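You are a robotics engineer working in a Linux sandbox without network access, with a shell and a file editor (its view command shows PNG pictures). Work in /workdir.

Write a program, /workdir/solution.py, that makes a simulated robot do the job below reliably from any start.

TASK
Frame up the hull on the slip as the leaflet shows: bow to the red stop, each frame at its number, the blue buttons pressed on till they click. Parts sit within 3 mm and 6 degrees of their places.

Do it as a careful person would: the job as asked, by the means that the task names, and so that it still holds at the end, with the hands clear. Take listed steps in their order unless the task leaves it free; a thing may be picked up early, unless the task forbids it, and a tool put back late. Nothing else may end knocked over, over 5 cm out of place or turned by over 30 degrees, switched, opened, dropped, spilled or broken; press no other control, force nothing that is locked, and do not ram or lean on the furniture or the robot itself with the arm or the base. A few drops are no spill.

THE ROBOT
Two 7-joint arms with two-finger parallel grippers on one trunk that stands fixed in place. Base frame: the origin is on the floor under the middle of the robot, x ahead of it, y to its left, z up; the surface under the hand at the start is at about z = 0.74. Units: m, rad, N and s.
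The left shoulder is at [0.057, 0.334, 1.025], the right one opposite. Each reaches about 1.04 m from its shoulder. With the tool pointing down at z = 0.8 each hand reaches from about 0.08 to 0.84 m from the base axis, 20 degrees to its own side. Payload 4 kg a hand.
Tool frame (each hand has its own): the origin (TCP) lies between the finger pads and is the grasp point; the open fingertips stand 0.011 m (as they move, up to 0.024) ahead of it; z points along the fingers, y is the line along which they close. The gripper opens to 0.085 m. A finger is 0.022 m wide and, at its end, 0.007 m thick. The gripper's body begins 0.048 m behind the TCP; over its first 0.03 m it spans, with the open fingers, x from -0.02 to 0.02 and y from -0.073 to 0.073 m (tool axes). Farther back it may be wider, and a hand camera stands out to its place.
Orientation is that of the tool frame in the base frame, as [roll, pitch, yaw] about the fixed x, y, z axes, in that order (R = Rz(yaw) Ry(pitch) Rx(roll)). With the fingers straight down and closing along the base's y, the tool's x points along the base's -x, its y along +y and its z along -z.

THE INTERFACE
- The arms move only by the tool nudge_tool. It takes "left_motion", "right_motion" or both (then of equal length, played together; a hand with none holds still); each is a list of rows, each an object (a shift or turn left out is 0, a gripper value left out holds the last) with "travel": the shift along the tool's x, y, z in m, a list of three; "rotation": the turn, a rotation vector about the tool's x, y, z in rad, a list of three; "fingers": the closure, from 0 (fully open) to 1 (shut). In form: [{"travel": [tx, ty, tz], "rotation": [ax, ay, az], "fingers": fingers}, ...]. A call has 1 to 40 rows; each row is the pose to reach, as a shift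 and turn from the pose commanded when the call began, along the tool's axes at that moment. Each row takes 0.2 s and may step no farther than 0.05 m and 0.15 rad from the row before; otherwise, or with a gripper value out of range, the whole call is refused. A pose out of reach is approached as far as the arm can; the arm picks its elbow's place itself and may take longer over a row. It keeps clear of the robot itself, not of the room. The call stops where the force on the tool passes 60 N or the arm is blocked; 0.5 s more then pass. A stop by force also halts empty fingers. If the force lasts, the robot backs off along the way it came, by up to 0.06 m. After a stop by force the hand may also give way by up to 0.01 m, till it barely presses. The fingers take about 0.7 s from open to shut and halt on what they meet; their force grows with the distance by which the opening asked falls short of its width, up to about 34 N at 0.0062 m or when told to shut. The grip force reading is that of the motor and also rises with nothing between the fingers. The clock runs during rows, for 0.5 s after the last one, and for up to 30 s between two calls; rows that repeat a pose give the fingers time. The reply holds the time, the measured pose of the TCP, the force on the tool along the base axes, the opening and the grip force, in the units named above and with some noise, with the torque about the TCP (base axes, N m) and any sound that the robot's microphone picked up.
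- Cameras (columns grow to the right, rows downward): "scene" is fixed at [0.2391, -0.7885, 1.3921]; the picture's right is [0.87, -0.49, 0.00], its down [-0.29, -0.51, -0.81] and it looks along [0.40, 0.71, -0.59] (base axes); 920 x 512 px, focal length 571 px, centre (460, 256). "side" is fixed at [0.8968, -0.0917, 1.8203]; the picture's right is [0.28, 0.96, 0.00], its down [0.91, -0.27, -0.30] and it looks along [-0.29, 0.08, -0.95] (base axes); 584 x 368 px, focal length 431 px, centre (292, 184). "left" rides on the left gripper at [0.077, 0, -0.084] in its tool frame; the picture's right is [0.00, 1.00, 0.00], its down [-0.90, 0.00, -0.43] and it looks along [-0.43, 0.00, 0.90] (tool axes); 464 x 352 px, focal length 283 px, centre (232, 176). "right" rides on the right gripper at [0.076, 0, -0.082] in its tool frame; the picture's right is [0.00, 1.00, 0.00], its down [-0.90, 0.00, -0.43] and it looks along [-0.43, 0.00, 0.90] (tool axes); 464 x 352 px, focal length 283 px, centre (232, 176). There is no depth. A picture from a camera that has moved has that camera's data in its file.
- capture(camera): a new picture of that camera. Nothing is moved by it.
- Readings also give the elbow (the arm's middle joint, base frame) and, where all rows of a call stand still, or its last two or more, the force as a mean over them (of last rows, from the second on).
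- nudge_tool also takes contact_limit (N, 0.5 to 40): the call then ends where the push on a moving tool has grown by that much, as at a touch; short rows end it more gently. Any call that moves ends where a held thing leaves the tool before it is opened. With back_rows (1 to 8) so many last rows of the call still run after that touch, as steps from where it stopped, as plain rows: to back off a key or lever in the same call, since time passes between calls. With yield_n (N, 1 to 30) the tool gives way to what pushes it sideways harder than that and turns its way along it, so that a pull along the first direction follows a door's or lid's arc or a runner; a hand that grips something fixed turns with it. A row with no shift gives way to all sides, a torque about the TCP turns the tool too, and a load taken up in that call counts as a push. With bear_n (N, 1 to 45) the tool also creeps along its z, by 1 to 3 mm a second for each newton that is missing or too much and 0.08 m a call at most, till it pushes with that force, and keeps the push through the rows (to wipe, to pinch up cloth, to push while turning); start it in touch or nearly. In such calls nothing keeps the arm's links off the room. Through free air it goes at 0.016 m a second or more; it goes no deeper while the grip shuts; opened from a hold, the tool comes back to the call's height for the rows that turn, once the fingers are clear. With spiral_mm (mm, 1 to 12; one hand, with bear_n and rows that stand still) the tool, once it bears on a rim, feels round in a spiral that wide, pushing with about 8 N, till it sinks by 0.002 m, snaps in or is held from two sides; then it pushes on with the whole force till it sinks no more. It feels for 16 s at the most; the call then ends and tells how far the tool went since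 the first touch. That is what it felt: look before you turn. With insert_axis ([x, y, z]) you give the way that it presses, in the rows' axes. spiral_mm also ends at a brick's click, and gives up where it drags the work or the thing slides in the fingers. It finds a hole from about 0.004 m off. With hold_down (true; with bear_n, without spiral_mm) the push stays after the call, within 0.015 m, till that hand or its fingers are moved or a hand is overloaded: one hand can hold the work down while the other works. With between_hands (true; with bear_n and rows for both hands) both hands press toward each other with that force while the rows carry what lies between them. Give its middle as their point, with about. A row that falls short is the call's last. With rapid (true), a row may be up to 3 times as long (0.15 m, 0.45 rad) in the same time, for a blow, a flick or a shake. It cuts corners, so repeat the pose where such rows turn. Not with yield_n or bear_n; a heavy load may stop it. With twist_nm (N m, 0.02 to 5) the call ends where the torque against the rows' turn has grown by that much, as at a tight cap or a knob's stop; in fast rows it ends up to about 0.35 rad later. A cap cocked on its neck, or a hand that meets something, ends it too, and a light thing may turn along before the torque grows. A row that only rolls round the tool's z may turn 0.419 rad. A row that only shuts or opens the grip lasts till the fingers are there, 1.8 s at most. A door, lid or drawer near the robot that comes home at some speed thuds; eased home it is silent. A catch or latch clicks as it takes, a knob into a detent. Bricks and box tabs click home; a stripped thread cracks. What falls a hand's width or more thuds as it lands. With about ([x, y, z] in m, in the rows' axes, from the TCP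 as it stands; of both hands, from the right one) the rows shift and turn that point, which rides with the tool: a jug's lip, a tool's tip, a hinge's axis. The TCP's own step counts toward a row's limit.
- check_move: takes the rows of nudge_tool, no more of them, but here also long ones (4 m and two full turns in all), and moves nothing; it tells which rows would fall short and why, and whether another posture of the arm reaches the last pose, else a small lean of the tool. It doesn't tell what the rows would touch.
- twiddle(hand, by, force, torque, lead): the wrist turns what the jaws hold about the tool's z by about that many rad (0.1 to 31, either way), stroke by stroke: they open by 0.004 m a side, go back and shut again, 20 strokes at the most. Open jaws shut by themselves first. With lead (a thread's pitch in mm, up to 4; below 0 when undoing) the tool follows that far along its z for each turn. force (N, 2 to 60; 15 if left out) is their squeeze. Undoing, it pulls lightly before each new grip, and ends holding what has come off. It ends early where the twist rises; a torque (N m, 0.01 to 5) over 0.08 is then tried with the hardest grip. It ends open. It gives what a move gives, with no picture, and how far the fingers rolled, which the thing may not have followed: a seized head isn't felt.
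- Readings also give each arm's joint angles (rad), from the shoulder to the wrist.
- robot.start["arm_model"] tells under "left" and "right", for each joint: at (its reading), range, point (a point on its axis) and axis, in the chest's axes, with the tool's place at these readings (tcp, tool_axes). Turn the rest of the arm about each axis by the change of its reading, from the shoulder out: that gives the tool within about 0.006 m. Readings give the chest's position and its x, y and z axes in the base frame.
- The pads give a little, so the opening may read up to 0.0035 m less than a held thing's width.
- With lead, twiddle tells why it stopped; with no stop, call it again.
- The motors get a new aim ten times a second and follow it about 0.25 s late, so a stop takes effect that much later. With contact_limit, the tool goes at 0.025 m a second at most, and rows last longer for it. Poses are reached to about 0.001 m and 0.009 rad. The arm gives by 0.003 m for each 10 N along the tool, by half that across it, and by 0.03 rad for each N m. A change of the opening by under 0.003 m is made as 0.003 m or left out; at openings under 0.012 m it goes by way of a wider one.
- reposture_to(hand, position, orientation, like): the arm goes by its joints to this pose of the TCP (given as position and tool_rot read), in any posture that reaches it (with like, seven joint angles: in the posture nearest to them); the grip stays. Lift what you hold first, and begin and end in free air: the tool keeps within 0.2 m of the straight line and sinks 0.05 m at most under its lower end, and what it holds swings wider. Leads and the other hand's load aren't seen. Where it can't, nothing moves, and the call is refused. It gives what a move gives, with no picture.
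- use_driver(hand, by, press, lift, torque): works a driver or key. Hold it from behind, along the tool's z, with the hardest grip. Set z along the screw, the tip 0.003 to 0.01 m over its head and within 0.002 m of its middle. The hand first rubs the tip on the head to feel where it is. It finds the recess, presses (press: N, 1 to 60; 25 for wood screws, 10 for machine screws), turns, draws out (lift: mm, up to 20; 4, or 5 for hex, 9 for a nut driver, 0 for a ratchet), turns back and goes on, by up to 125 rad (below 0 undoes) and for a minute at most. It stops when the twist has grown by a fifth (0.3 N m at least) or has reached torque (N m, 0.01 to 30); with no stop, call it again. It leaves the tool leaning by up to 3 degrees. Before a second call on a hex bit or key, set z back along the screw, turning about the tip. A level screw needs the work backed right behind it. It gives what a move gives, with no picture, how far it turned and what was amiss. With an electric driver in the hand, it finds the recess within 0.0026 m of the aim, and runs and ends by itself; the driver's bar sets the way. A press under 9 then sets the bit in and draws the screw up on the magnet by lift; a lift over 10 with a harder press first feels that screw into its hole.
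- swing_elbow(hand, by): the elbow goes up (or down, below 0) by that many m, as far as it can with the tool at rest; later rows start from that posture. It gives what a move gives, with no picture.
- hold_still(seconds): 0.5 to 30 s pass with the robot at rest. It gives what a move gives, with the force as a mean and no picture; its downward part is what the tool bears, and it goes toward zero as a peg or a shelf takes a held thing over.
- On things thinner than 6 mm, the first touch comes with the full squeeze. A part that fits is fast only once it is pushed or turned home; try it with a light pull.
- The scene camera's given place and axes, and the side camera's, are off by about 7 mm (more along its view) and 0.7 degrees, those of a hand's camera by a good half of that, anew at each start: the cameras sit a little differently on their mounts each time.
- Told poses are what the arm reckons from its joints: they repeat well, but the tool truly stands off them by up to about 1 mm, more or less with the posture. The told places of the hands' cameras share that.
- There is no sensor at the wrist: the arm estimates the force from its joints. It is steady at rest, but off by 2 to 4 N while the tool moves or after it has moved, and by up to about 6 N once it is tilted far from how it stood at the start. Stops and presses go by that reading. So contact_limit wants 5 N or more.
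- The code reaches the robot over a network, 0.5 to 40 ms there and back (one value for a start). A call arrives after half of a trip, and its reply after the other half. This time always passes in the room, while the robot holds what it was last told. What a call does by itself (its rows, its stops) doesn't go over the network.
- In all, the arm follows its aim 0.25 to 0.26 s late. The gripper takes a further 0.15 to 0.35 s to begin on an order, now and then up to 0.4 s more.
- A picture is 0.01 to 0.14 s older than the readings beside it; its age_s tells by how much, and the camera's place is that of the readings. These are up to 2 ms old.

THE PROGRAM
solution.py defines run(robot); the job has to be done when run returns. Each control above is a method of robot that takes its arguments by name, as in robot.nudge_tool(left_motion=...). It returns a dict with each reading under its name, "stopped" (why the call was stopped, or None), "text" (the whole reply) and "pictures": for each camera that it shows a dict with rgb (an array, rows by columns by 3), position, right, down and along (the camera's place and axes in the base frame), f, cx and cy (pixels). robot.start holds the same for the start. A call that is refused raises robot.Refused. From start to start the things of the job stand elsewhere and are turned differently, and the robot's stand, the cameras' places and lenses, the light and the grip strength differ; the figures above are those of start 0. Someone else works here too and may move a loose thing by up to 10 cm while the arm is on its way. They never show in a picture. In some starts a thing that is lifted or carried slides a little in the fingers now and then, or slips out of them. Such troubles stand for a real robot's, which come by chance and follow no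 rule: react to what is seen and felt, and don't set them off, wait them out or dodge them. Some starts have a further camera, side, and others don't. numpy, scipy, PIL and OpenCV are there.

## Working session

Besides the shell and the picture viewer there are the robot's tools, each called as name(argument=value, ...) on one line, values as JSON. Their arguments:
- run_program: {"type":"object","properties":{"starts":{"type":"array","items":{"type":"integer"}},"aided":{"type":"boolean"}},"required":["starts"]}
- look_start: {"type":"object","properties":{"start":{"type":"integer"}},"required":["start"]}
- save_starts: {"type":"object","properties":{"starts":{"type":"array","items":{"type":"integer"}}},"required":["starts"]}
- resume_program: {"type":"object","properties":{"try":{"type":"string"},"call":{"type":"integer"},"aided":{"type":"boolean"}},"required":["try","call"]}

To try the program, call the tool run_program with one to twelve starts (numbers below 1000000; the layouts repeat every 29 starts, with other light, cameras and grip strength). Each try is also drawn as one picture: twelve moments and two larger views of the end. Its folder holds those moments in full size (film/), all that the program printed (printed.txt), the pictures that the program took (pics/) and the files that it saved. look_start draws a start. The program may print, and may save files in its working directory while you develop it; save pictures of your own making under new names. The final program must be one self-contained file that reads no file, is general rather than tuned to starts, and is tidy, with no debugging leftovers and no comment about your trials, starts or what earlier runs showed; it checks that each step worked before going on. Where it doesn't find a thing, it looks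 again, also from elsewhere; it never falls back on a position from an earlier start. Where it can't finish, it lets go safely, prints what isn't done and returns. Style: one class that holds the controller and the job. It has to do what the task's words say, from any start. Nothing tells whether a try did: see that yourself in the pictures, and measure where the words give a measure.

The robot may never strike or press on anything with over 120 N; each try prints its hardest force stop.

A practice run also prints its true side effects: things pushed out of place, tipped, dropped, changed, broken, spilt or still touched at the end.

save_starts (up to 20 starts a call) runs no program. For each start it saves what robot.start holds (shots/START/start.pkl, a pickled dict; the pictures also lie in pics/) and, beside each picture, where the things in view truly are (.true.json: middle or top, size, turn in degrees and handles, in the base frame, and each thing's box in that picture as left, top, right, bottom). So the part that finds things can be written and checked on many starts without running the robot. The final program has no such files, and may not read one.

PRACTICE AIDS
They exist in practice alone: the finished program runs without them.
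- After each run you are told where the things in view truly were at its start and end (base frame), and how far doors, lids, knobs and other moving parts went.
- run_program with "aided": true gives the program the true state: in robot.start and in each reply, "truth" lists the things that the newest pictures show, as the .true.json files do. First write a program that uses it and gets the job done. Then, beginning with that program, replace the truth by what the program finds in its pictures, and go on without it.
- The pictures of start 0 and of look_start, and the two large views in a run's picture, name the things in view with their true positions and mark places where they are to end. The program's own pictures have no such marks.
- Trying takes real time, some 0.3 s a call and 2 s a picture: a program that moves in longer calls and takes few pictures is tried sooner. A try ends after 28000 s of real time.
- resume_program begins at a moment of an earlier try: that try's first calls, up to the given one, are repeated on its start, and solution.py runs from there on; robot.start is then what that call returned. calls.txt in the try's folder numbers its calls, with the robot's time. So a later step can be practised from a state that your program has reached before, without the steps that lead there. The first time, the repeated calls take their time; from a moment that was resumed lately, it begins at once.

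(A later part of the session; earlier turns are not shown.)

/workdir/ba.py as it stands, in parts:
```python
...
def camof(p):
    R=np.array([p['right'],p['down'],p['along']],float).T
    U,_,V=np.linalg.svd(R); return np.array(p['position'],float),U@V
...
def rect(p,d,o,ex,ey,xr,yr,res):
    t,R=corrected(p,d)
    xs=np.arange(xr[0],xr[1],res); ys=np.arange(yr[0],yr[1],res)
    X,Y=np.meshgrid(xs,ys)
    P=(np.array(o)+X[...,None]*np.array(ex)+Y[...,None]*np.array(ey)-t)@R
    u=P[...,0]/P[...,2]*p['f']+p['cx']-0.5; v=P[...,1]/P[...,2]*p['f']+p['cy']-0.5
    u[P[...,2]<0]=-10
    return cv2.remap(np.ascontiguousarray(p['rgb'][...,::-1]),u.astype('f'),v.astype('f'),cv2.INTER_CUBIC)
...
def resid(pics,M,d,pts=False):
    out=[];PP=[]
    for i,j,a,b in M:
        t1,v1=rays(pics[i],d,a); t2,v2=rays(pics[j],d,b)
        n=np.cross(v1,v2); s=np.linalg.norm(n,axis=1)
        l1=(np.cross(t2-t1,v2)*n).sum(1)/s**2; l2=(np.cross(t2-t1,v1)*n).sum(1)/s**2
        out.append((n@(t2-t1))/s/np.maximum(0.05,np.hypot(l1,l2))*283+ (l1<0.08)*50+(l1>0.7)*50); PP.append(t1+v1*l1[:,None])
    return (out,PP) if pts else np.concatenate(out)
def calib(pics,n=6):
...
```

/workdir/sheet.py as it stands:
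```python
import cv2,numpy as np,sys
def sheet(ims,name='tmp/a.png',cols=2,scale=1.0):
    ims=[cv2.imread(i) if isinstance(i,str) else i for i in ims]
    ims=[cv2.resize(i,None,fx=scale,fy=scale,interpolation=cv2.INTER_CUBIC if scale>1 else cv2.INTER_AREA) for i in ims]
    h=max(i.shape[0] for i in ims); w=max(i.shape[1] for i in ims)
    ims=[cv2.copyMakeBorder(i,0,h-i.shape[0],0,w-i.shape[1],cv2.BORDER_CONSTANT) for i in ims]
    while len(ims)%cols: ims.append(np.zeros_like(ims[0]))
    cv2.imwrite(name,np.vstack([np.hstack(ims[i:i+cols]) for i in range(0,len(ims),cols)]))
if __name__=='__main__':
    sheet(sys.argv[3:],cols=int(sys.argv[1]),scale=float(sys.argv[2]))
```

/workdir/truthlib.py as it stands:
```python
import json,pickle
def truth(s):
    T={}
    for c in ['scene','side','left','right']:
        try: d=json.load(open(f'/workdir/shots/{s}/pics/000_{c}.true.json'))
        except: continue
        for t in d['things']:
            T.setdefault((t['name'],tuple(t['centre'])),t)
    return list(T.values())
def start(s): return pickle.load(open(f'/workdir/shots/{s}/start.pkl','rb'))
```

View /workdir/tmp/a.png

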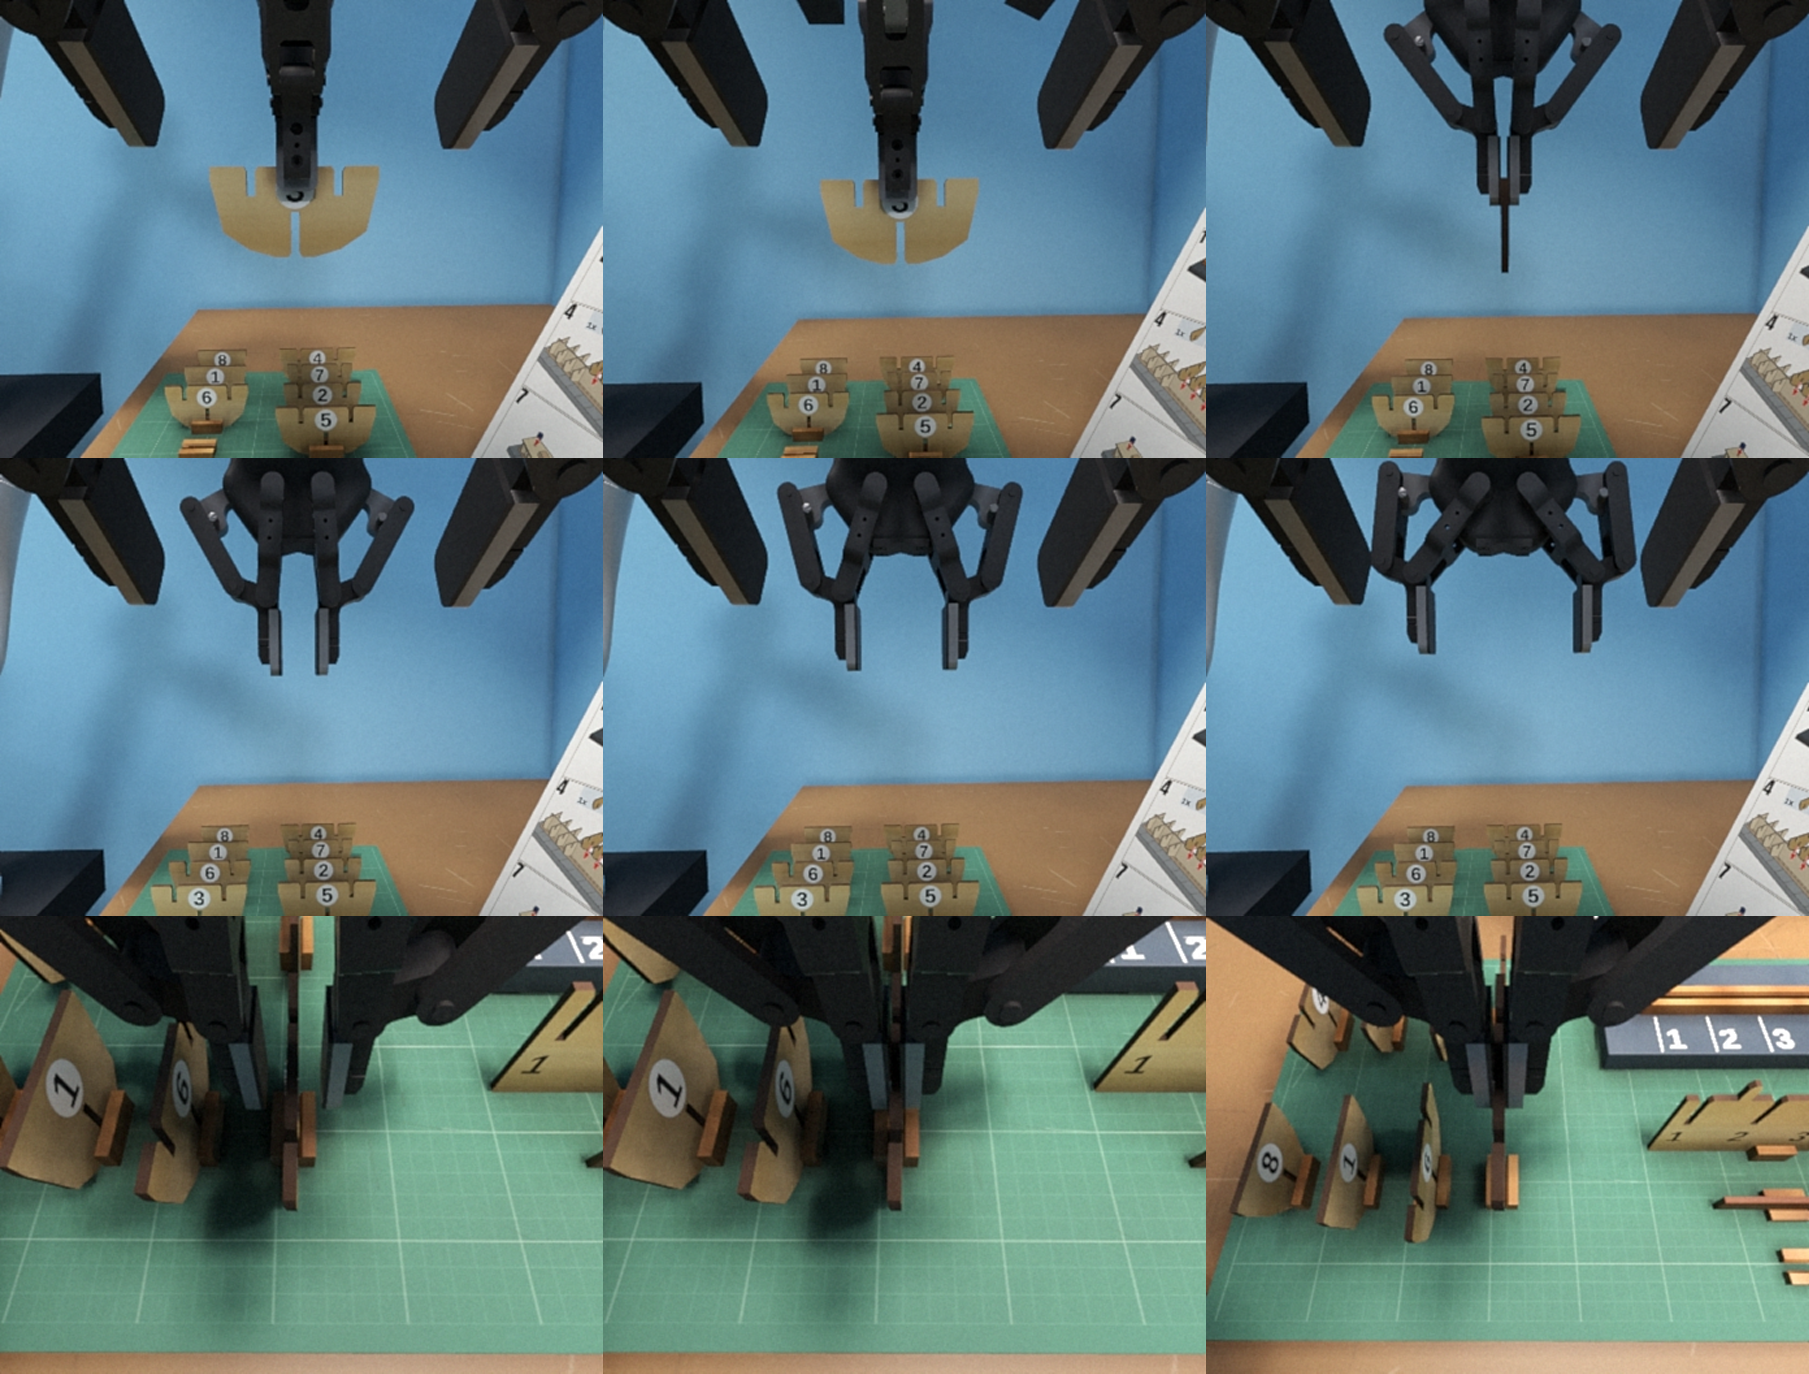

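```bash
cd /workdir; cat > cal8.py <<'E'
from ba import *
L=pickle.load(open('runs/004_start8/log.pkl','rb'))+pickle.load(open('runs/005_start8/log.pkl','rb'))
D={}
for h in ('left','right'):
    pics=[l['pic'] for l in L if l['cam']==h and l['tag'] in('cal','slip','keel','frame','aft','fore')]
    for n in (8,6):
        d,M=calib(pics,n)
        P=np.vstack(resid(pics,M,d,True)[1]); hh,e=np.histogram(P[:,2],np.arange(0.73,0.79,0.0005)); print([(round(float(a),4),int(b)) for a,b in zip(e,hh) if b>20])
    D[h]=d
pickle.dump(D,open('cal8.pkl','wb'))
for l in L[13::6]:
    t,R=camof(l['pic']); h=l['cam']; Rt=Rot.from_euler('xyz',l['read'][h+'_tool_rot']).as_matrix()
    print(h,np.round(Rt.T@(t-l['read'][h+'_position']),4),np.round(Rot.from_matrix(Rt.T@R).as_rotvec(),4),l['pic']['age_s'])
E
python3 cal8.py
```

```text
n 2531 rms 0.46469409634866354 d [-1.86  0.81  1.24 -1.63 -2.37  3.19 28.45  0.71] sd [0.07 0.08 2.68 0.31 0.25 0.78 2.37 0.  ]
[(0.763, 26), (0.7635, 36), (0.764, 43), (0.7645, 69), (0.765, 71), (0.7655, 75), (0.766, 61), (0.7665, 97), (0.767, 91), (0.7675, 160), (0.768, 180), (0.7685, 229), (0.769, 154), (0.7695, 110), (0.77, 126), (0.7705, 92), (0.771, 48), (0.7715, 30), (0.772, 37), (0.7725, 41), (0.773, 24), (0.7735, 21), (0.779, 33), (0.7795, 27)]
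n 2506 rms 0.4611886225313375 d [-2.06  1.73 -9.52  1.88 -2.3   3.49] sd [0.08 0.08 2.2  0.34 0.34 0.84]
[(0.7625, 26), (0.763, 39), (0.7635, 60), (0.764, 72), (0.7645, 52), (0.765, 52), (0.7655, 44), (0.766, 72), (0.7665, 99), (0.767, 119), (0.7675, 178), (0.768, 208), (0.7685, 170), (0.769, 115), (0.7695, 96), (0.77, 120), (0.7705, 69), (0.771, 37), (0.7715, 33), (0.772, 48), (0.7725, 23), (0.779, 25), (0.7795, 26)]
n 3716 rms 0.3601742037959981 d [ 0.18 -1.23  5.68 13.09 -6.65 -5.06  3.47 -1.5 ] sd [0.03 0.09 0.12 0.37 0.12 0.13 0.8  1.24]
[(0.749, 25), (0.7495, 26), (0.7625, 25), (0.763, 24), (0.7635, 59), (0.764, 69), (0.7645, 80), (0.765, 79), (0.7655, 84), (0.766, 114), (0.7665, 194), (0.767, 277), (0.7675, 332), (0.768, 291), (0.7685, 195), (0.769, 115), (0.7695, 82), (0.77, 63)]
n 3707 rms 0.36144165119951993 d [ 0.06 -1.8   6.47 10.57 -6.01 -4.93] sd [0.02 0.03 0.14 0.05 0.04 0.13]
[(0.7475, 24), (0.748, 22), (0.7485, 21), (0.749, 30), (0.763, 27), (0.7635, 50), (0.764, 55), (0.7645, 70), (0.765, 75), (0.7655, 89), (0.766, 136), (0.7665, 184), (0.767, 274), (0.7675, 392), (0.768, 300), (0.7685, 191), (0.769, 89), (0.7695, 101), (0.77, 47)]
right [ 0.0762 -0.001  -0.0852] [-0.348  -0.3482  1.544 ] 0.095
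right [ 0.0777 -0.0005 -0.0847] [-0.3484 -0.3484  1.5438] 0.086
left [ 0.0765  0.     -0.0847] [-0.3501 -0.3485  1.5438] 0.09
left [ 0.0772  0.0005 -0.0849] [-0.3479 -0.3487  1.5434] 0.095
left [ 0.0772  0.0006 -0.0849] [-0.3479 -0.3487  1.5434] 0.083
right [ 0.0772 -0.0005 -0.0856] [-0.3472 -0.35    1.5429] 0.104
```

```bash
cd /workdir; python3 - <<'E'
from ba import *
from truthlib import *
np.set_printoptions(suppress=True,linewidth=200)
for s in range(12):
    st=start(s); o=[]
    for h in('left','right'):
        p=st['pictures'][h]
        t,R=camof(p); Rt=Rot.from_euler('xyz',st[h+'_tool_rot']).as_matrix()
        g=p['rgb'].astype(float).max(2)
        o+=[np.round(Rt.T@(t-st[h+'_position'])*1000,1),np.round(Rot.from_matrix(Rt.T@R).as_rotvec(),4),p['f'],p['rgb'].shape]
    print(s,*o)
L=pickle.load(open('runs/005_start8/log.pkl','rb'))
for l in L:
    t,R=camof(l['pic']); h=l['cam']; Rt=Rot.from_euler('xyz',l['read'][h+'_tool_rot']).as_matrix()
    if h=='left':print(h,l['tag'],np.round(Rt.T@(t-l['read'][h+'_position'])*1000,1),np.round(Rot.from_matrix(Rt.T@R).as_rotvec(),4),l['pic']['age_s'],l['read']['left_finger_gap'])
from sheet import *
ims=[start(s)['pictures']['left']['rgb'][190:,:,::-1].copy() for s in range(12)]
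for i in ims:
    cv2.drawMarker(i,(122,48),(0,0,255),cv2.MARKER_CROSS,9); cv2.drawMarker(i,(342,48),(0,0,255),cv2.MARKER_CROSS,9)
sheet(ims,cols=3,scale=1.2)
E
```

```text
0 [ 77.3   0.3 -84.7] [-0.3499 -0.3492  1.5429] 282.6 (352, 464, 3) [ 74.8  -0.5 -82.4] [-0.3501 -0.347   1.543 ] 282.6 (352, 464, 3)
1 [ 76.4   0.7 -84.5] [-0.3482 -0.3468  1.5435] 282.6 (352, 464, 3) [ 77.4  -0.8 -84.9] [-0.3479 -0.3475  1.5437] 282.6 (352, 464, 3)
2 [ 77.7  -0.1 -85. ] [-0.3475 -0.3486  1.5409] 282.6 (352, 464, 3) [ 75.6   0.  -84.9] [-0.3482 -0.3501  1.5421] 282.6 (352, 464, 3)
3 [ 77.6  -0.2 -84.9] [-0.3482 -0.3499  1.5433] 282.6 (352, 464, 3) [ 75.6   0.3 -84.9] [-0.3485 -0.3486  1.5422] 282.6 (352, 464, 3)
4 [ 77.3   0.1 -84.7] [-0.3503 -0.3501  1.5432] 282.6 (352, 464, 3) [ 76.1   0.3 -84.4] [-0.3491 -0.3498  1.5438] 282.6 (352, 464, 3)
5 [ 76.5  -0.2 -84.5] [-0.3505 -0.3478  1.5401] 282.6 (352, 464, 3) [ 77.7  -0.2 -84.8] [-0.3501 -0.3481  1.5414] 282.6 (352, 464, 3)
6 [ 76.2   0.1 -84.5] [-0.3481 -0.3497  1.5437] 282.6 (352, 464, 3) [ 77.8  -0.2 -85.1] [-0.3483 -0.3502  1.5435] 282.6 (352, 464, 3)
7 [ 76.5  -0.3 -84.5] [-0.3495 -0.3474  1.5444] 282.6 (352, 464, 3) [ 77.5   0.2 -84.7] [-0.3497 -0.3477  1.5429] 282.6 (352, 464, 3)
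8 [ 77.3   0.7 -84.8] [-0.3487 -0.3493  1.5429] 282.6 (352, 464, 3) [ 76.2  -1.1 -85. ] [-0.3482 -0.35    1.5424] 282.6 (352, 464, 3)
9 [ 77.2   0.2 -84.8] [-0.3492 -0.3477  1.5432] 282.6 (352, 464, 3) [ 75.5  -0.7 -83.9] [-0.3499 -0.3471  1.5434] 282.6 (352, 464, 3)
10 [ 76.4   0.1 -84.8] [-0.3479 -0.3491  1.5424] 282.6 (352, 464, 3) [ 77.7   0.5 -85.2] [-0.3472 -0.3479  1.543 ] 282.6 (352, 464, 3)
11 [ 76.4  -0.2 -84.8] [-0.3497 -0.3496  1.5427] 282.6 (352, 464, 3) [ 77.6   0.3 -85.2] [-0.351  -0.3488  1.5411] 282.6 (352, 464, 3)
left cal [ 77.    0.8 -84.9] [-0.3489 -0.3493  1.5438] 0.081 0.0851
left cal [ 77.2   0.5 -84.9] [-0.3492 -0.3486  1.5421] 0.091 0.0851
left cal [ 76.5   0.7 -84.5] [-0.3475 -0.3492  1.5429] 0.077 0.0851
left cal [ 76.2   0.5 -84.7] [-0.3484 -0.3496  1.5426] 0.105 0.0851
left cal [ 76.5   0.  -84.7] [-0.3501 -0.3485  1.5438] 0.09 0.0851
left cal [ 76.6  -0.6 -84.9] [-0.3495 -0.3493  1.5437] 0.084 0.0851
left cal [ 76.6  -0.5 -84.8] [-0.3493 -0.3487  1.5435] 0.099 0.0851
left cal [ 77.2  -0.8 -84.4] [-0.3501 -0.3496  1.5427] 0.093 0.0851
left cal [ 77.3  -0.5 -84.4] [-0.3489 -0.3479  1.5427] 0.098 0.0851
left cal [ 77.4  -0.2 -84.8] [-0.3477 -0.3502  1.5434] 0.1 0.0851
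left finger [ 77.2   0.5 -84.9] [-0.3479 -0.3487  1.5434] 0.095 0.0851
left finger [ 77.2   0.6 -85. ] [-0.3479 -0.3487  1.5434] 0.09 0.0605
left finger [ 77.2   0.6 -85. ] [-0.3479 -0.3487  1.5434] 0.084 0.0403
left finger [ 77.2   0.6 -85. ] [-0.3479 -0.3487  1.5434] 0.078 0.0304
left finger [ 77.2   0.6 -85. ] [-0.3479 -0.3487  1.5434] 0.105 0.0205
left finger [ 77.2   0.6 -85. ] [-0.3479 -0.3487  1.5434] 0.099 0.0
left finger [ 77.2   0.6 -84.9] [-0.3479 -0.3487  1.5434] 0.083 0.0198
left pre [ 77.3   0.6 -85. ] [-0.3491 -0.3495  1.5434] 0.085 0.0198
left held [ 77.1   0.5 -85. ] [-0.3482 -0.348   1.5437] 0.08 0.0038
left held [ 77.3   0.8 -84.9] [-0.3473 -0.3487  1.5423] 0.083 0.0038
```

View /workdir/tmp/a.png

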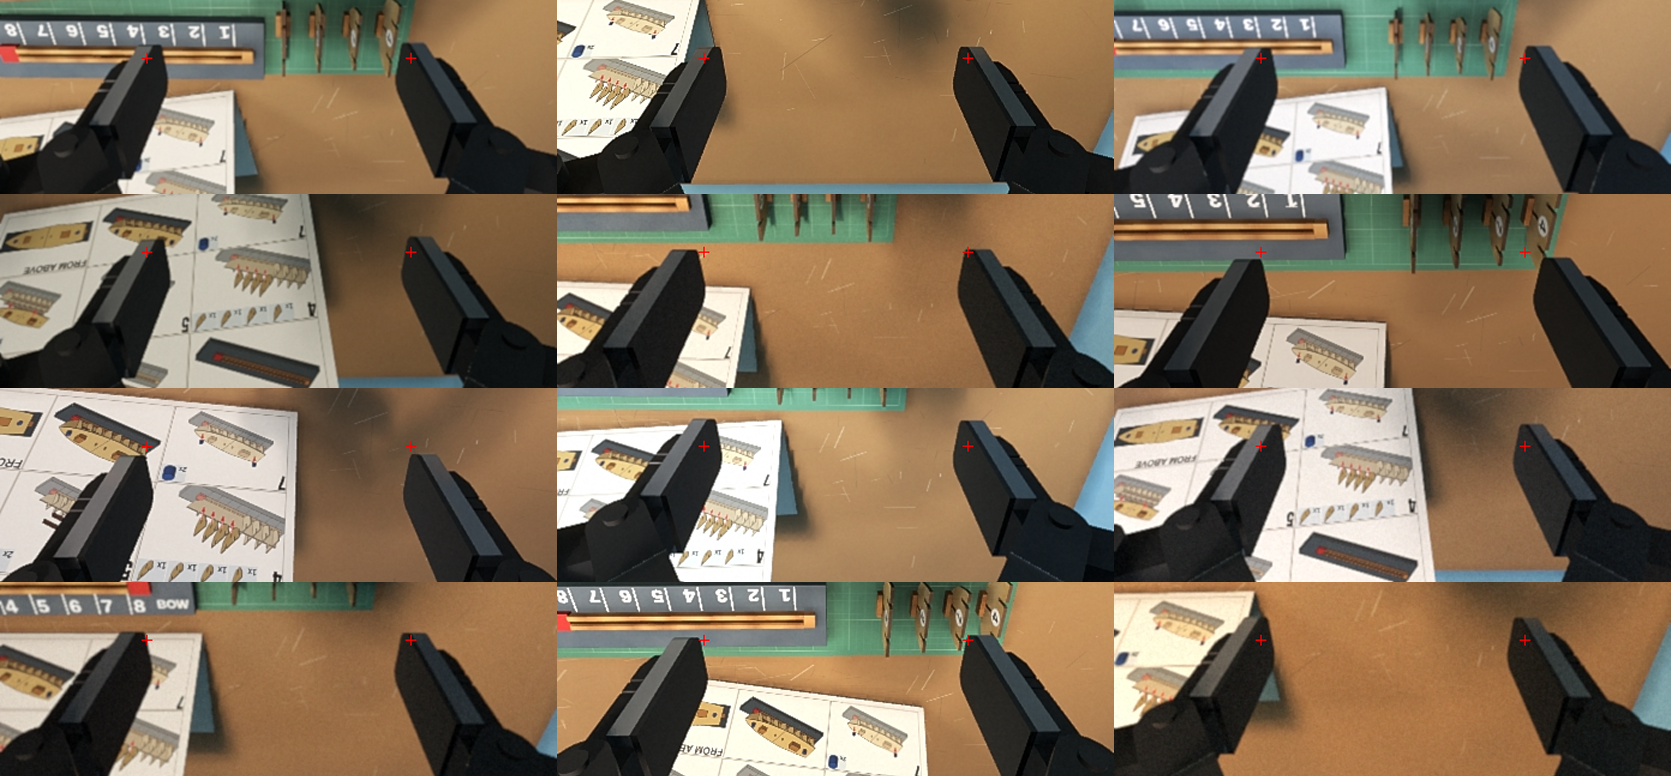

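```bash
cd /workdir; cat > meas.py <<'E'
from ba import *
from sheet import sheet
L=pickle.load(open('runs/004_start8/log.pkl','rb'))+pickle.load(open('runs/005_start8/log.pkl','rb'))
D=pickle.load(open('cal8.pkl','rb'))
def g(tag,cam=None): return [l['pic'] for l in L if l['tag']==tag and cam in(None,l['cam'])]
def view(p,d,o,ex,ey,xr,yr,res=0.125,step=10):
    im=rect(p,d,o,ex,ey,np.array(xr)/1000,np.array(yr)/1000,res/1000)
    ov=im.copy()
    for x in range(int(np.ceil(xr[0]/step))*step,xr[1],step):
        u=int(round((x-xr[0])/res)); cv2.line(ov,(u,0),(u,im.shape[0]),(255,0,255),1); cv2.putText(im,str(x),(u+2,12),0,0.42,(0,255,255),1); cv2.putText(ov,str(x),(u+2,12),0,0.42,(0,255,255),1)
    for y in range(int(np.ceil(yr[0]/step))*step,yr[1],step):
        u=int(round((y-yr[0])/res)); cv2.line(ov,(0,u),(im.shape[1],u),(255,0,255),1); cv2.putText(im,str(y),(2,u-2),0,0.42,(0,255,255),1); cv2.putText(ov,str(y),(2,u-2),0,0.42,(0,255,255),1)
    return cv2.addWeighted(im,0.6,ov,0.4,0)
E
python3 - <<'E'
from meas import *
s=g('slip'); d=D['right']
ex=[0,-1,0]; ey=[-1,0,0]
a=view(s[0],d,[0.487,0.015,0.768],ex,ey,(-200,10),(-52,52))
b=view(s[2],d,[0.487,0.015,0.768],ex,ey,(-10,200),(-52,52))
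sheet([a,b],cols=1)
a=view(s[0],d,[0.487,0.015,0.778],ex,ey,(-190,-110),(-18,18),res=0.05,step=5)
b=view(s[2],d,[0.487,0.015,0.778],ex,ey,(75,155),(-18,18),res=0.05,step=5)
sheet([a,b],'tmp/b.png',cols=1)
E
```

```text
(no output)
```

View /workdir/tmp/a.png

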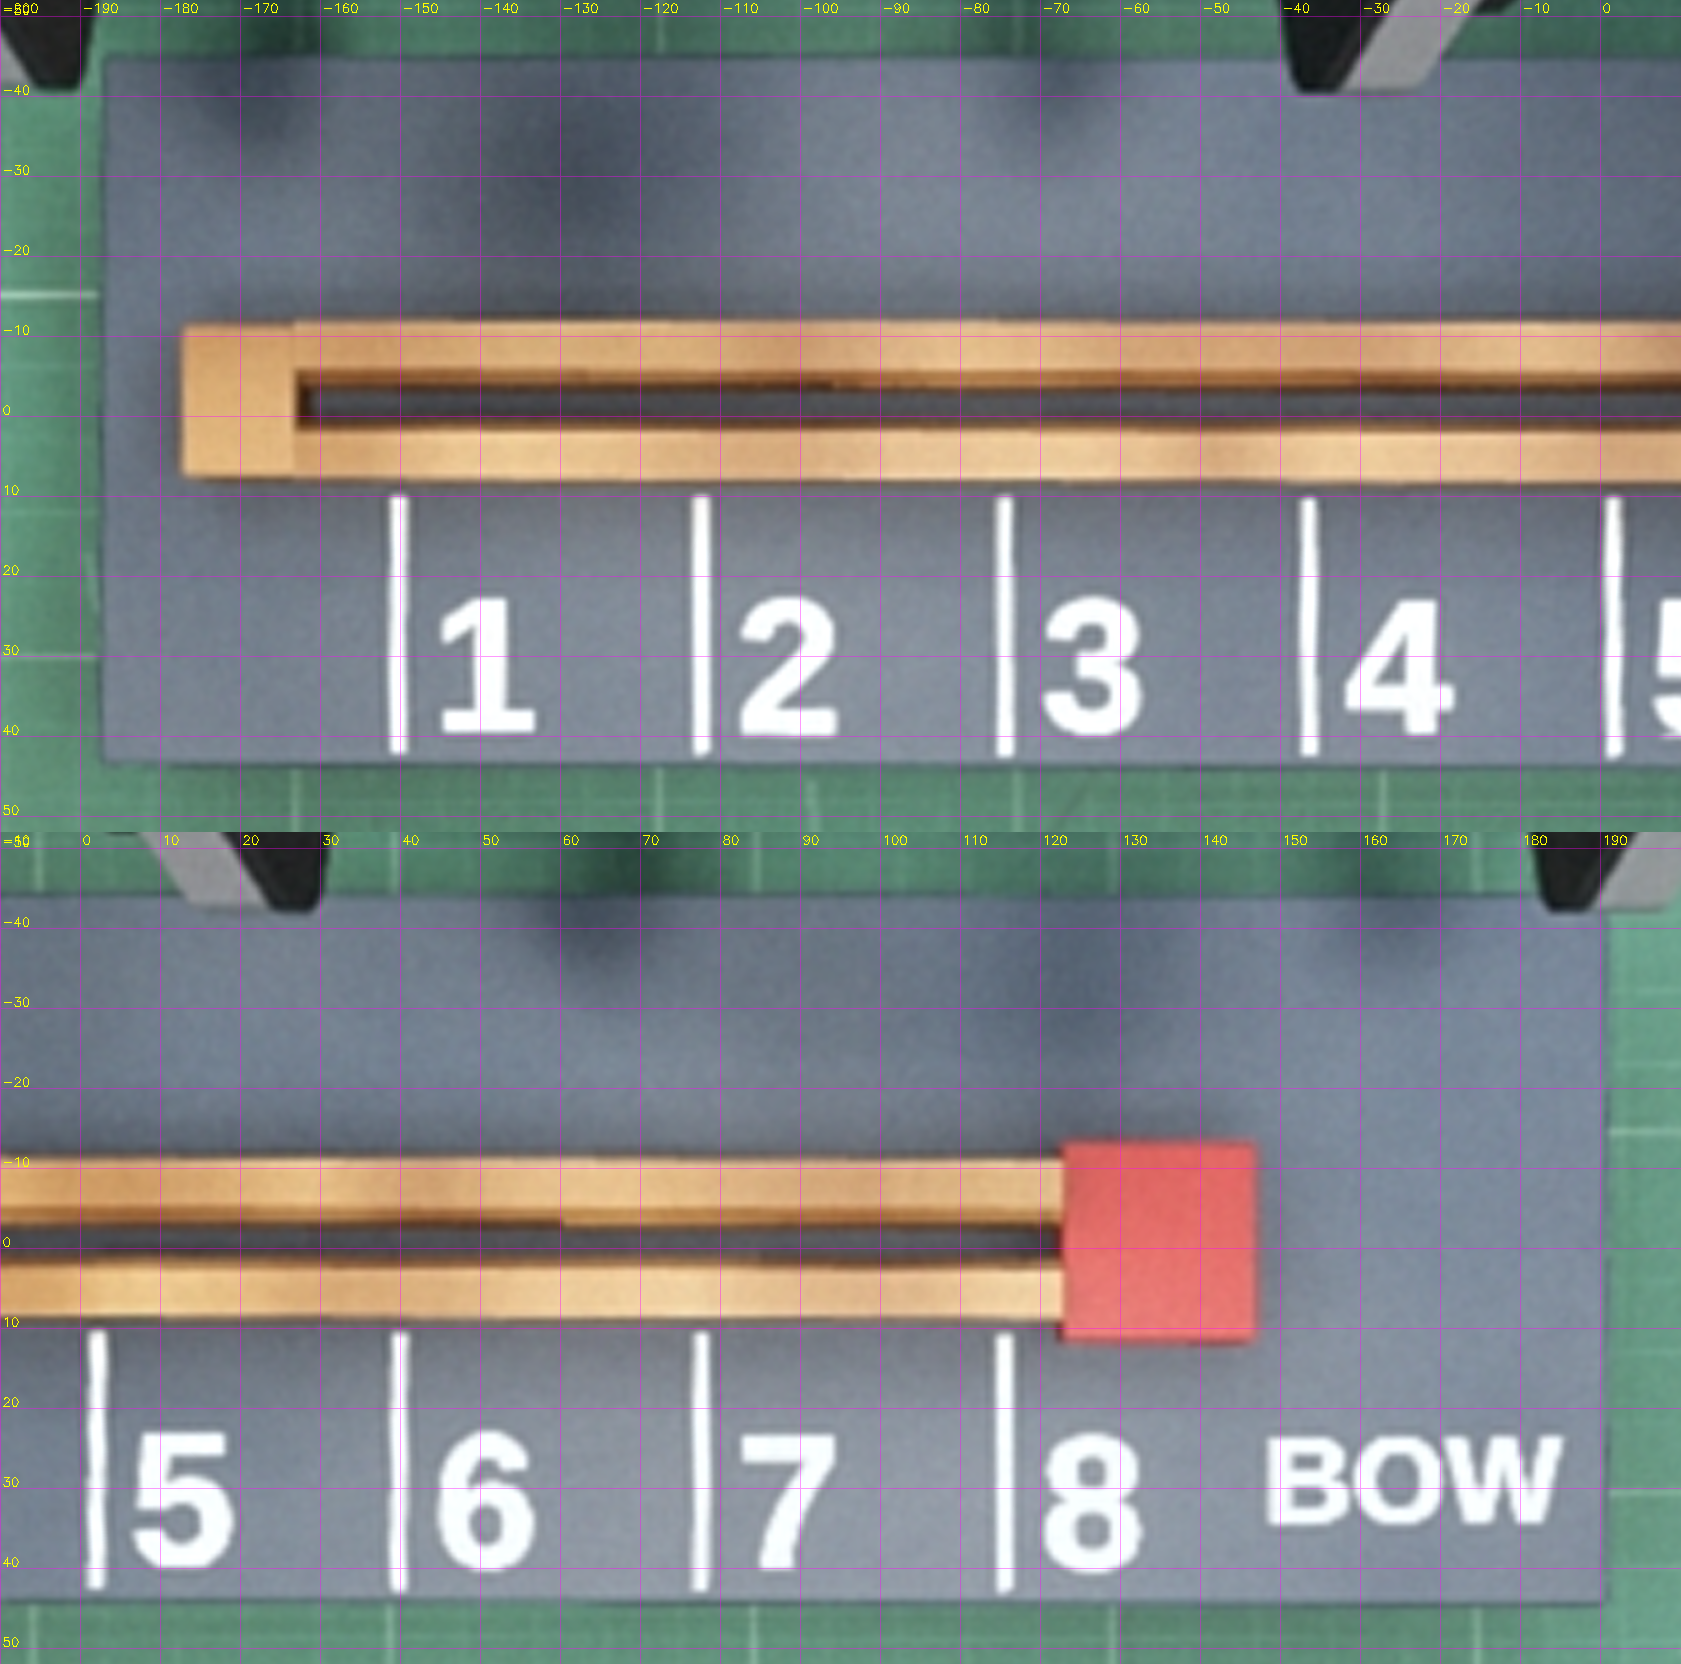

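View /workdir/tmp/b.png

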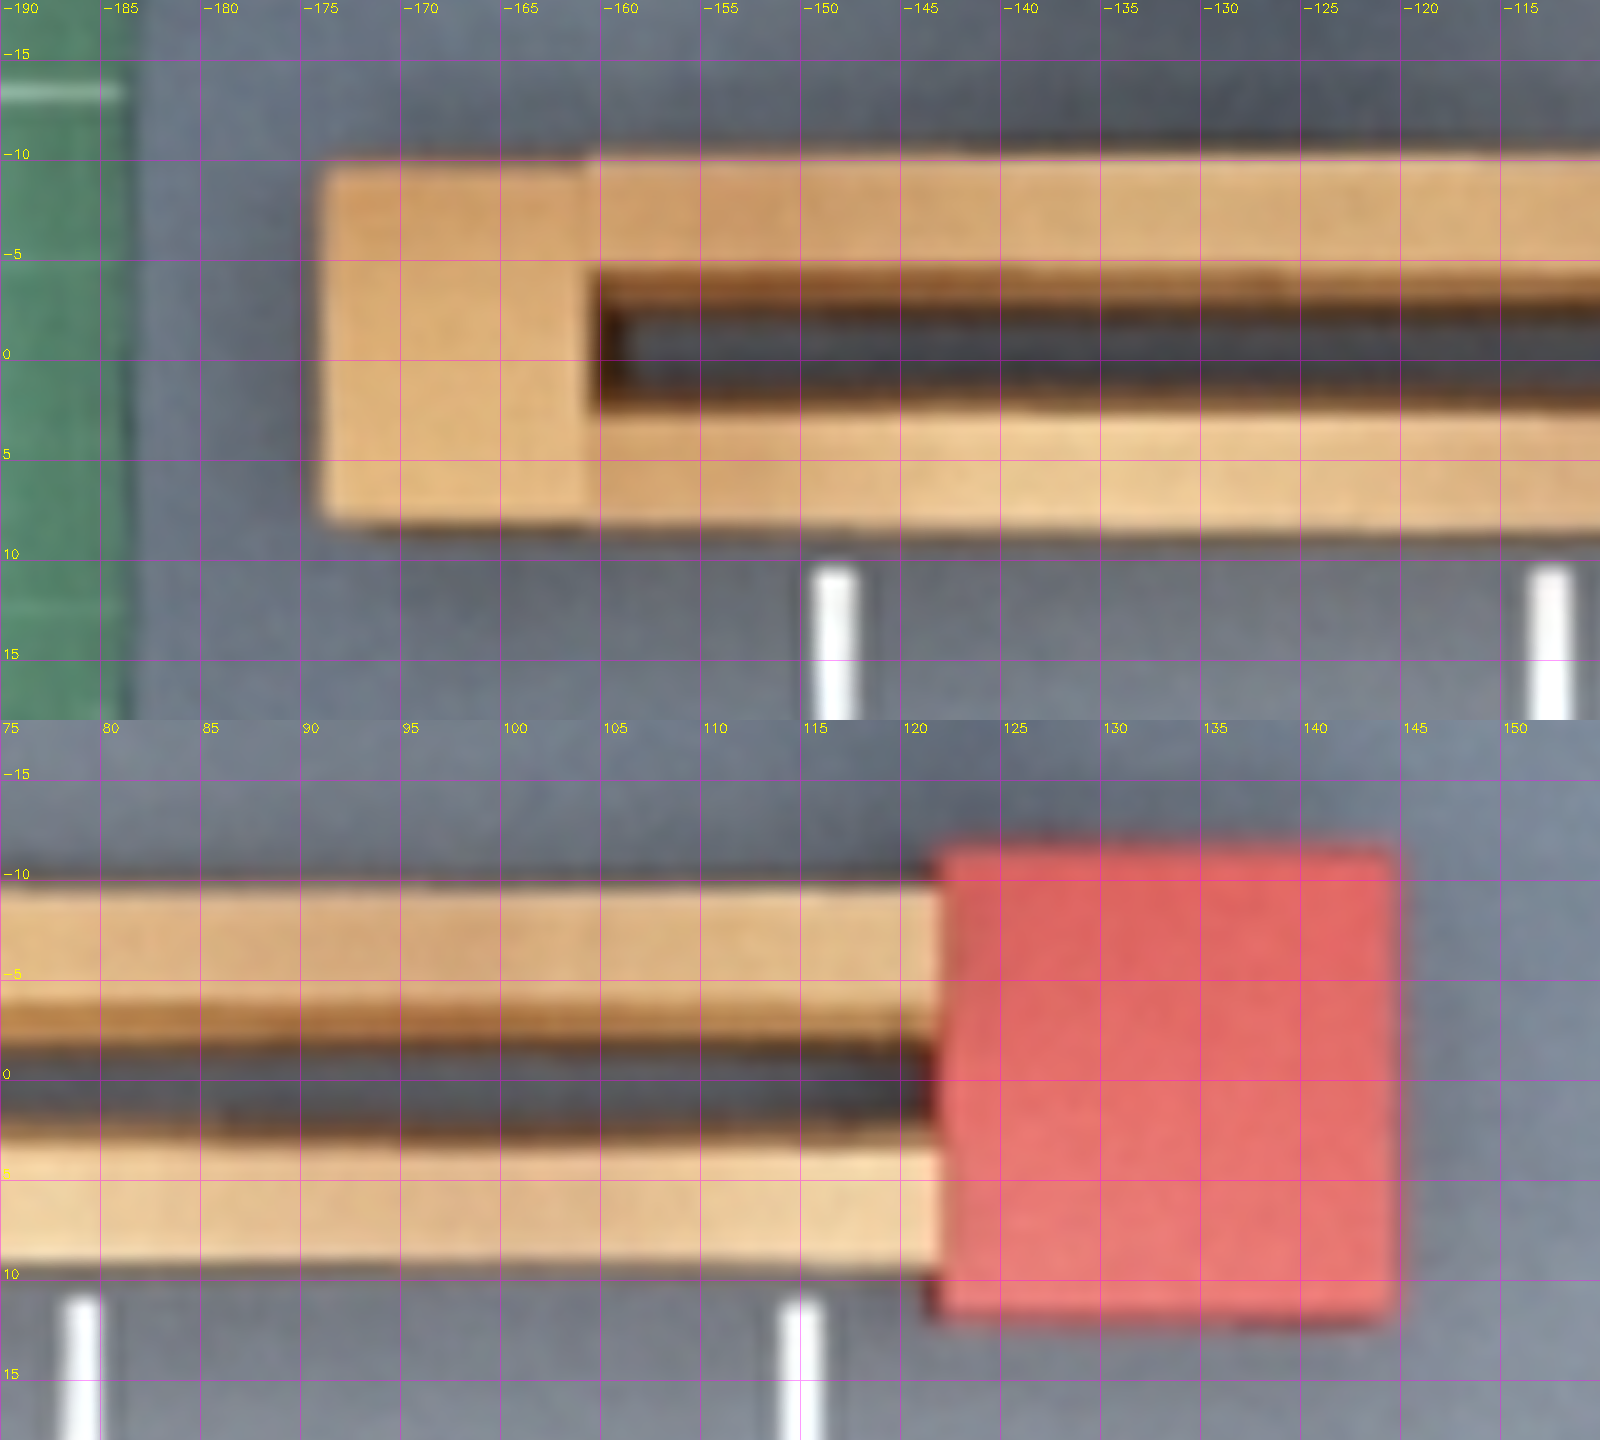

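```bash
cd /workdir; python3 - <<'E'
from meas import *
s=g('keel'); d=D['right']
ex=[0,-1,0]; ey=[0,0,-1]
a=view(s[0],d,[0.377,0.012,0.7478],ex,ey,(-180,10),(-80,5),res=0.12)
b=view(s[2],d,[0.377,0.012,0.7478],ex,ey,(-10,180),(-80,5),res=0.12)
sheet([a,b],cols=1)
ex=[0,-1,0]; ey=[-1,0,0]
a=view(g('aft')[0],d,[0.373,-0.303,0.760],ex,ey,(-95,95),(-55,55),res=0.16)
b=view(g('fore')[0],d,[0.503,-0.307,0.760],ex,ey,(-95,95),(-55,55),res=0.16)
sheet([a,b],'tmp/b.png',cols=1)
E
```

```text
(no output)
```

View /workdir/tmp/a.png

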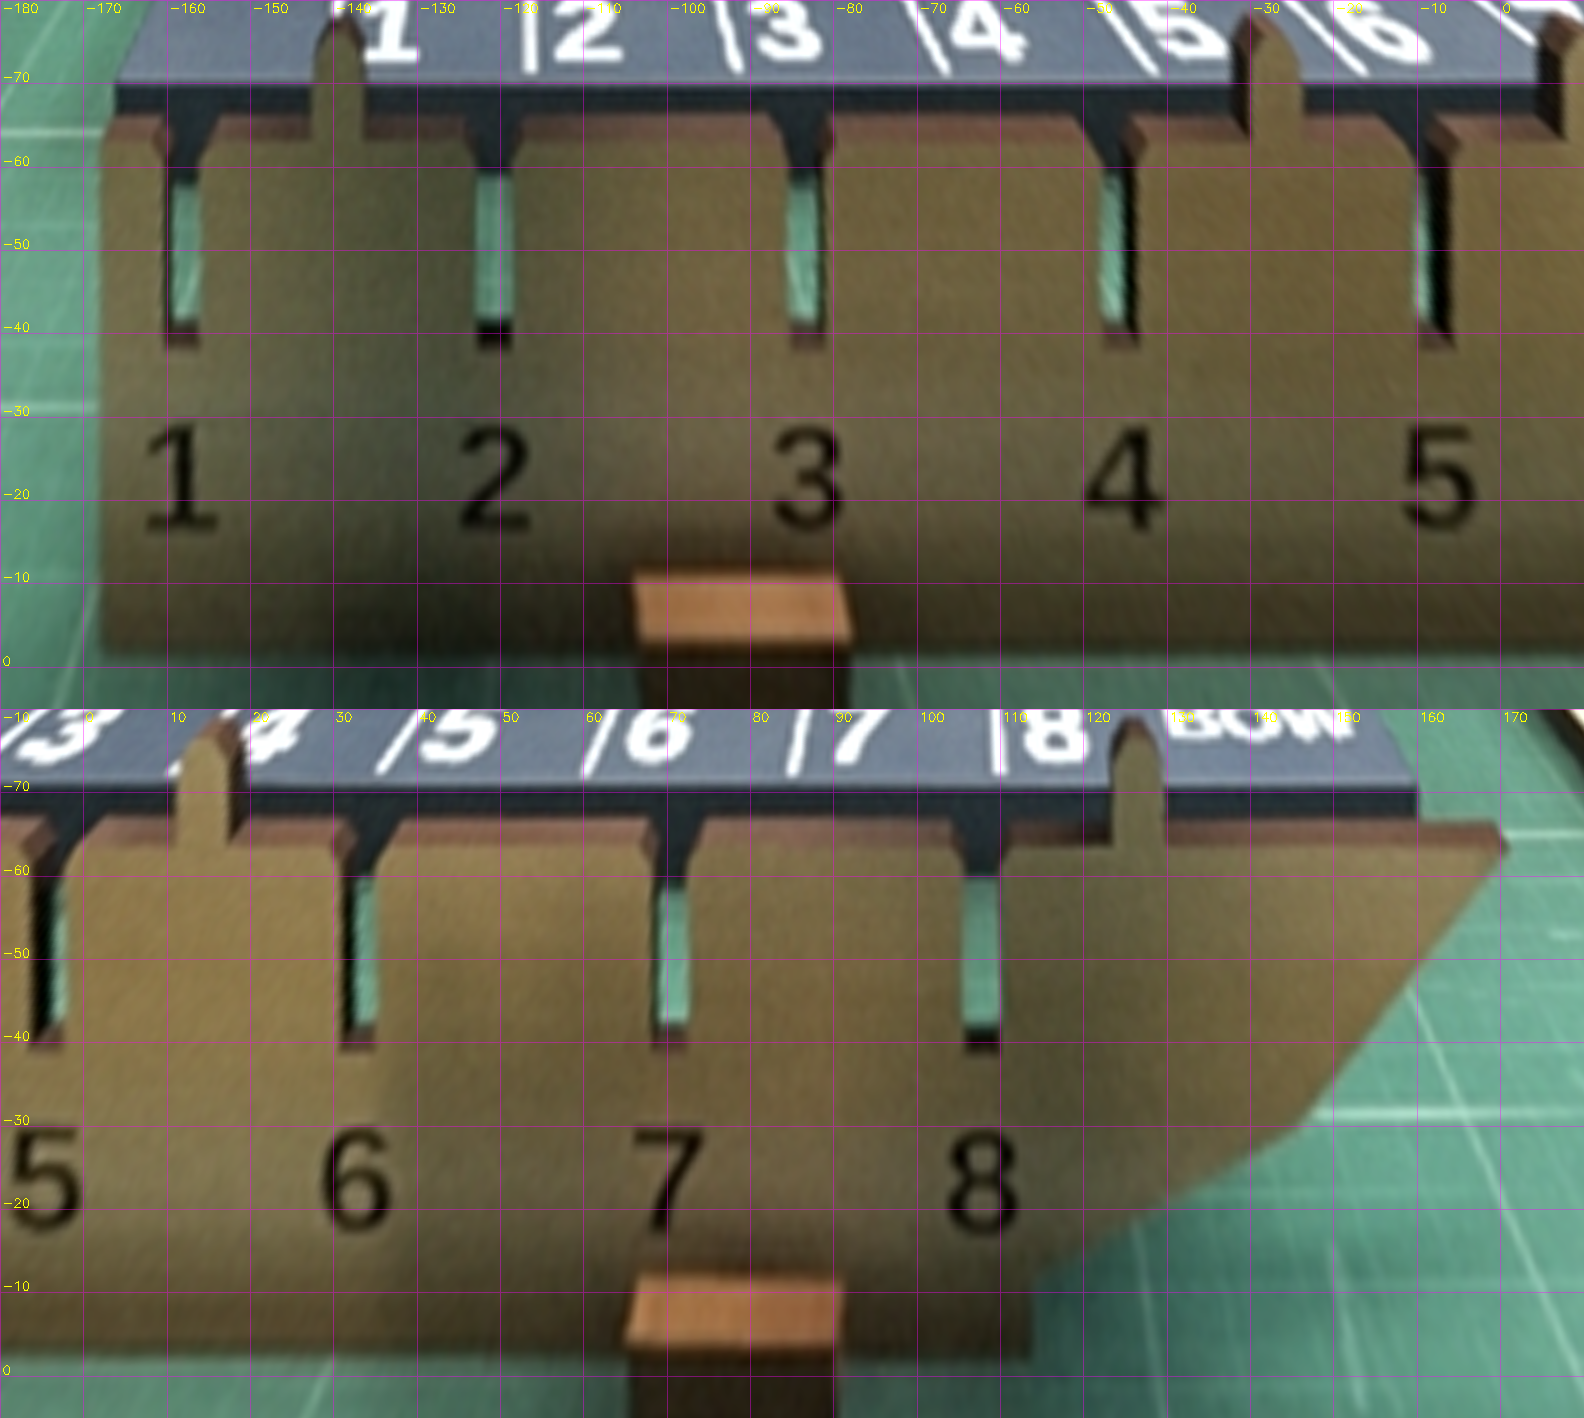

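View /workdir/tmp/b.png

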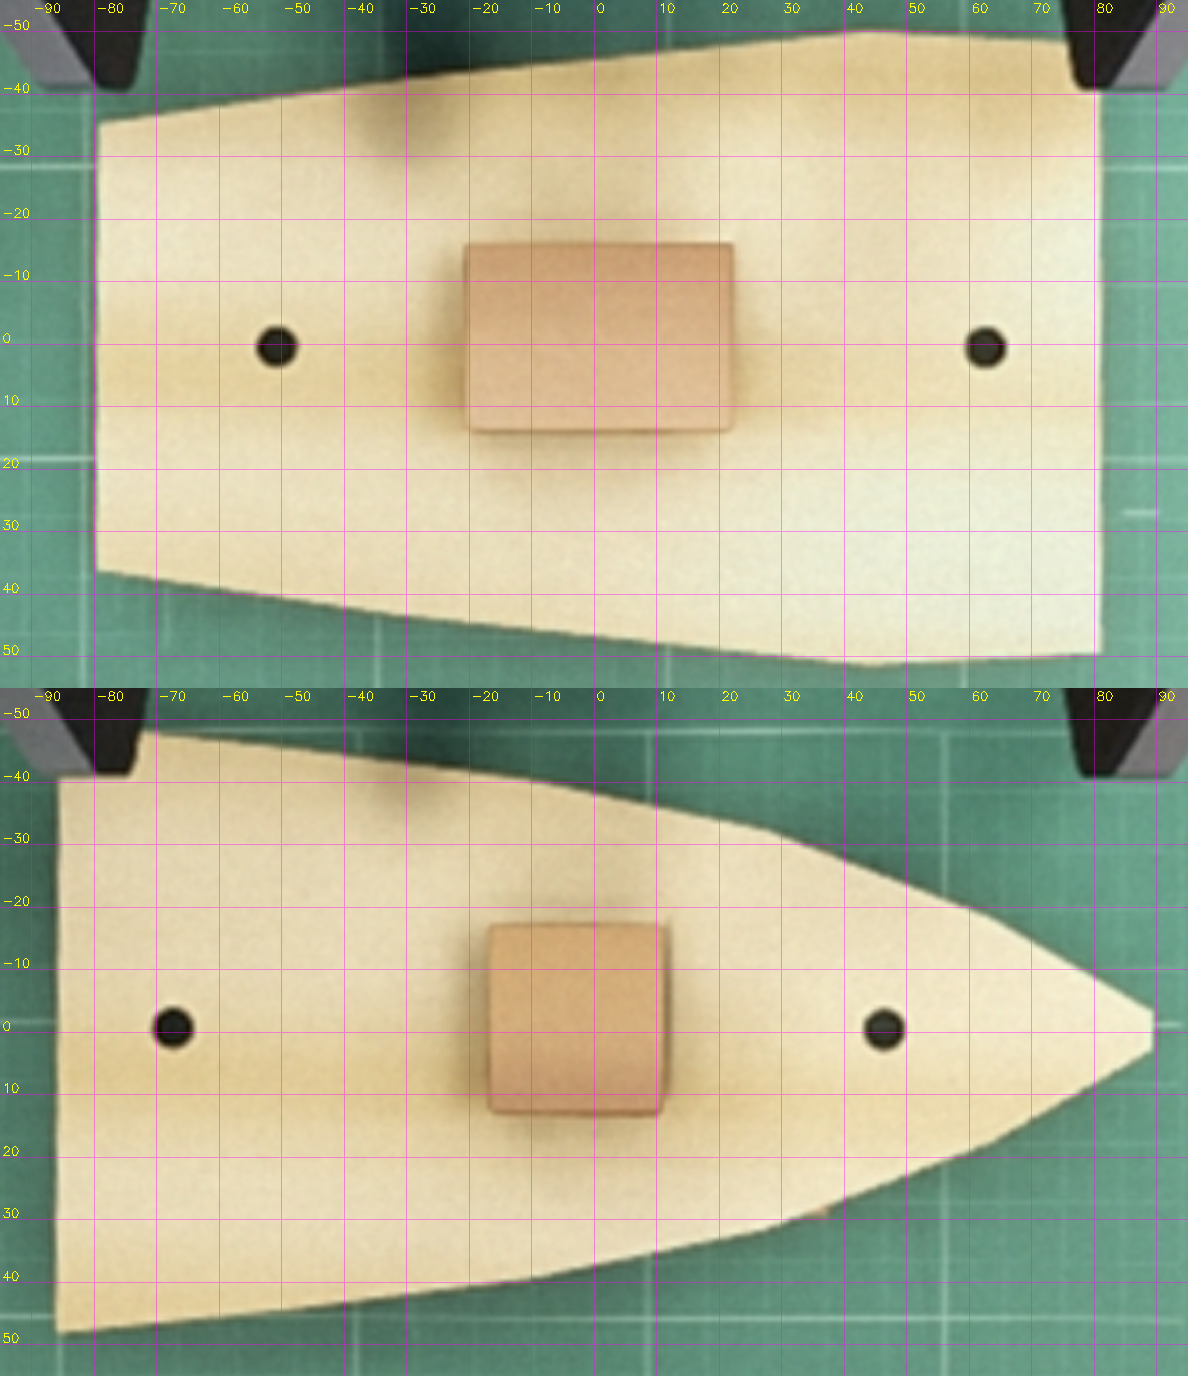

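```bash
cd /workdir; python3 - <<'E'
from meas import *
ims=[]
for tag in('frameside','frameback'):
    l=[l for l in L if l['tag']==tag][0]
    p=np.array(l['read']['left_position']); 
    ims.append(view(l['pic'],D['right'],p+[0,-0.002,-0.010],[1,0,0],[0,0,-1],(-52,52),(-28,56),res=0.125))
s=g('frame'); d=np.array([-2,1,0,0,-2.3,3.3])/1000
ims.append(view(s[0],d,[0.353,0.276,0.798],[1,0,0],[0,0,-1],(-52,52),(-8,56)))
ims.append(view(s[1],d,[0.477,0.276,0.798],[1,0,0],[0,0,-1],(-52,52),(-8,56)))
sheet(ims,cols=2)
f=g('finger')
sheet([f[i]['rgb'][190:,:,::-1].copy() for i in (0,3,5)],'tmp/b.png',cols=1,scale=3)
im=cv2.imread('tmp/b.png'); cv2.imwrite('tmp/b.png',(255*(im/255.)**0.6).astype('u1'))
E
```

```text
(no output)
```

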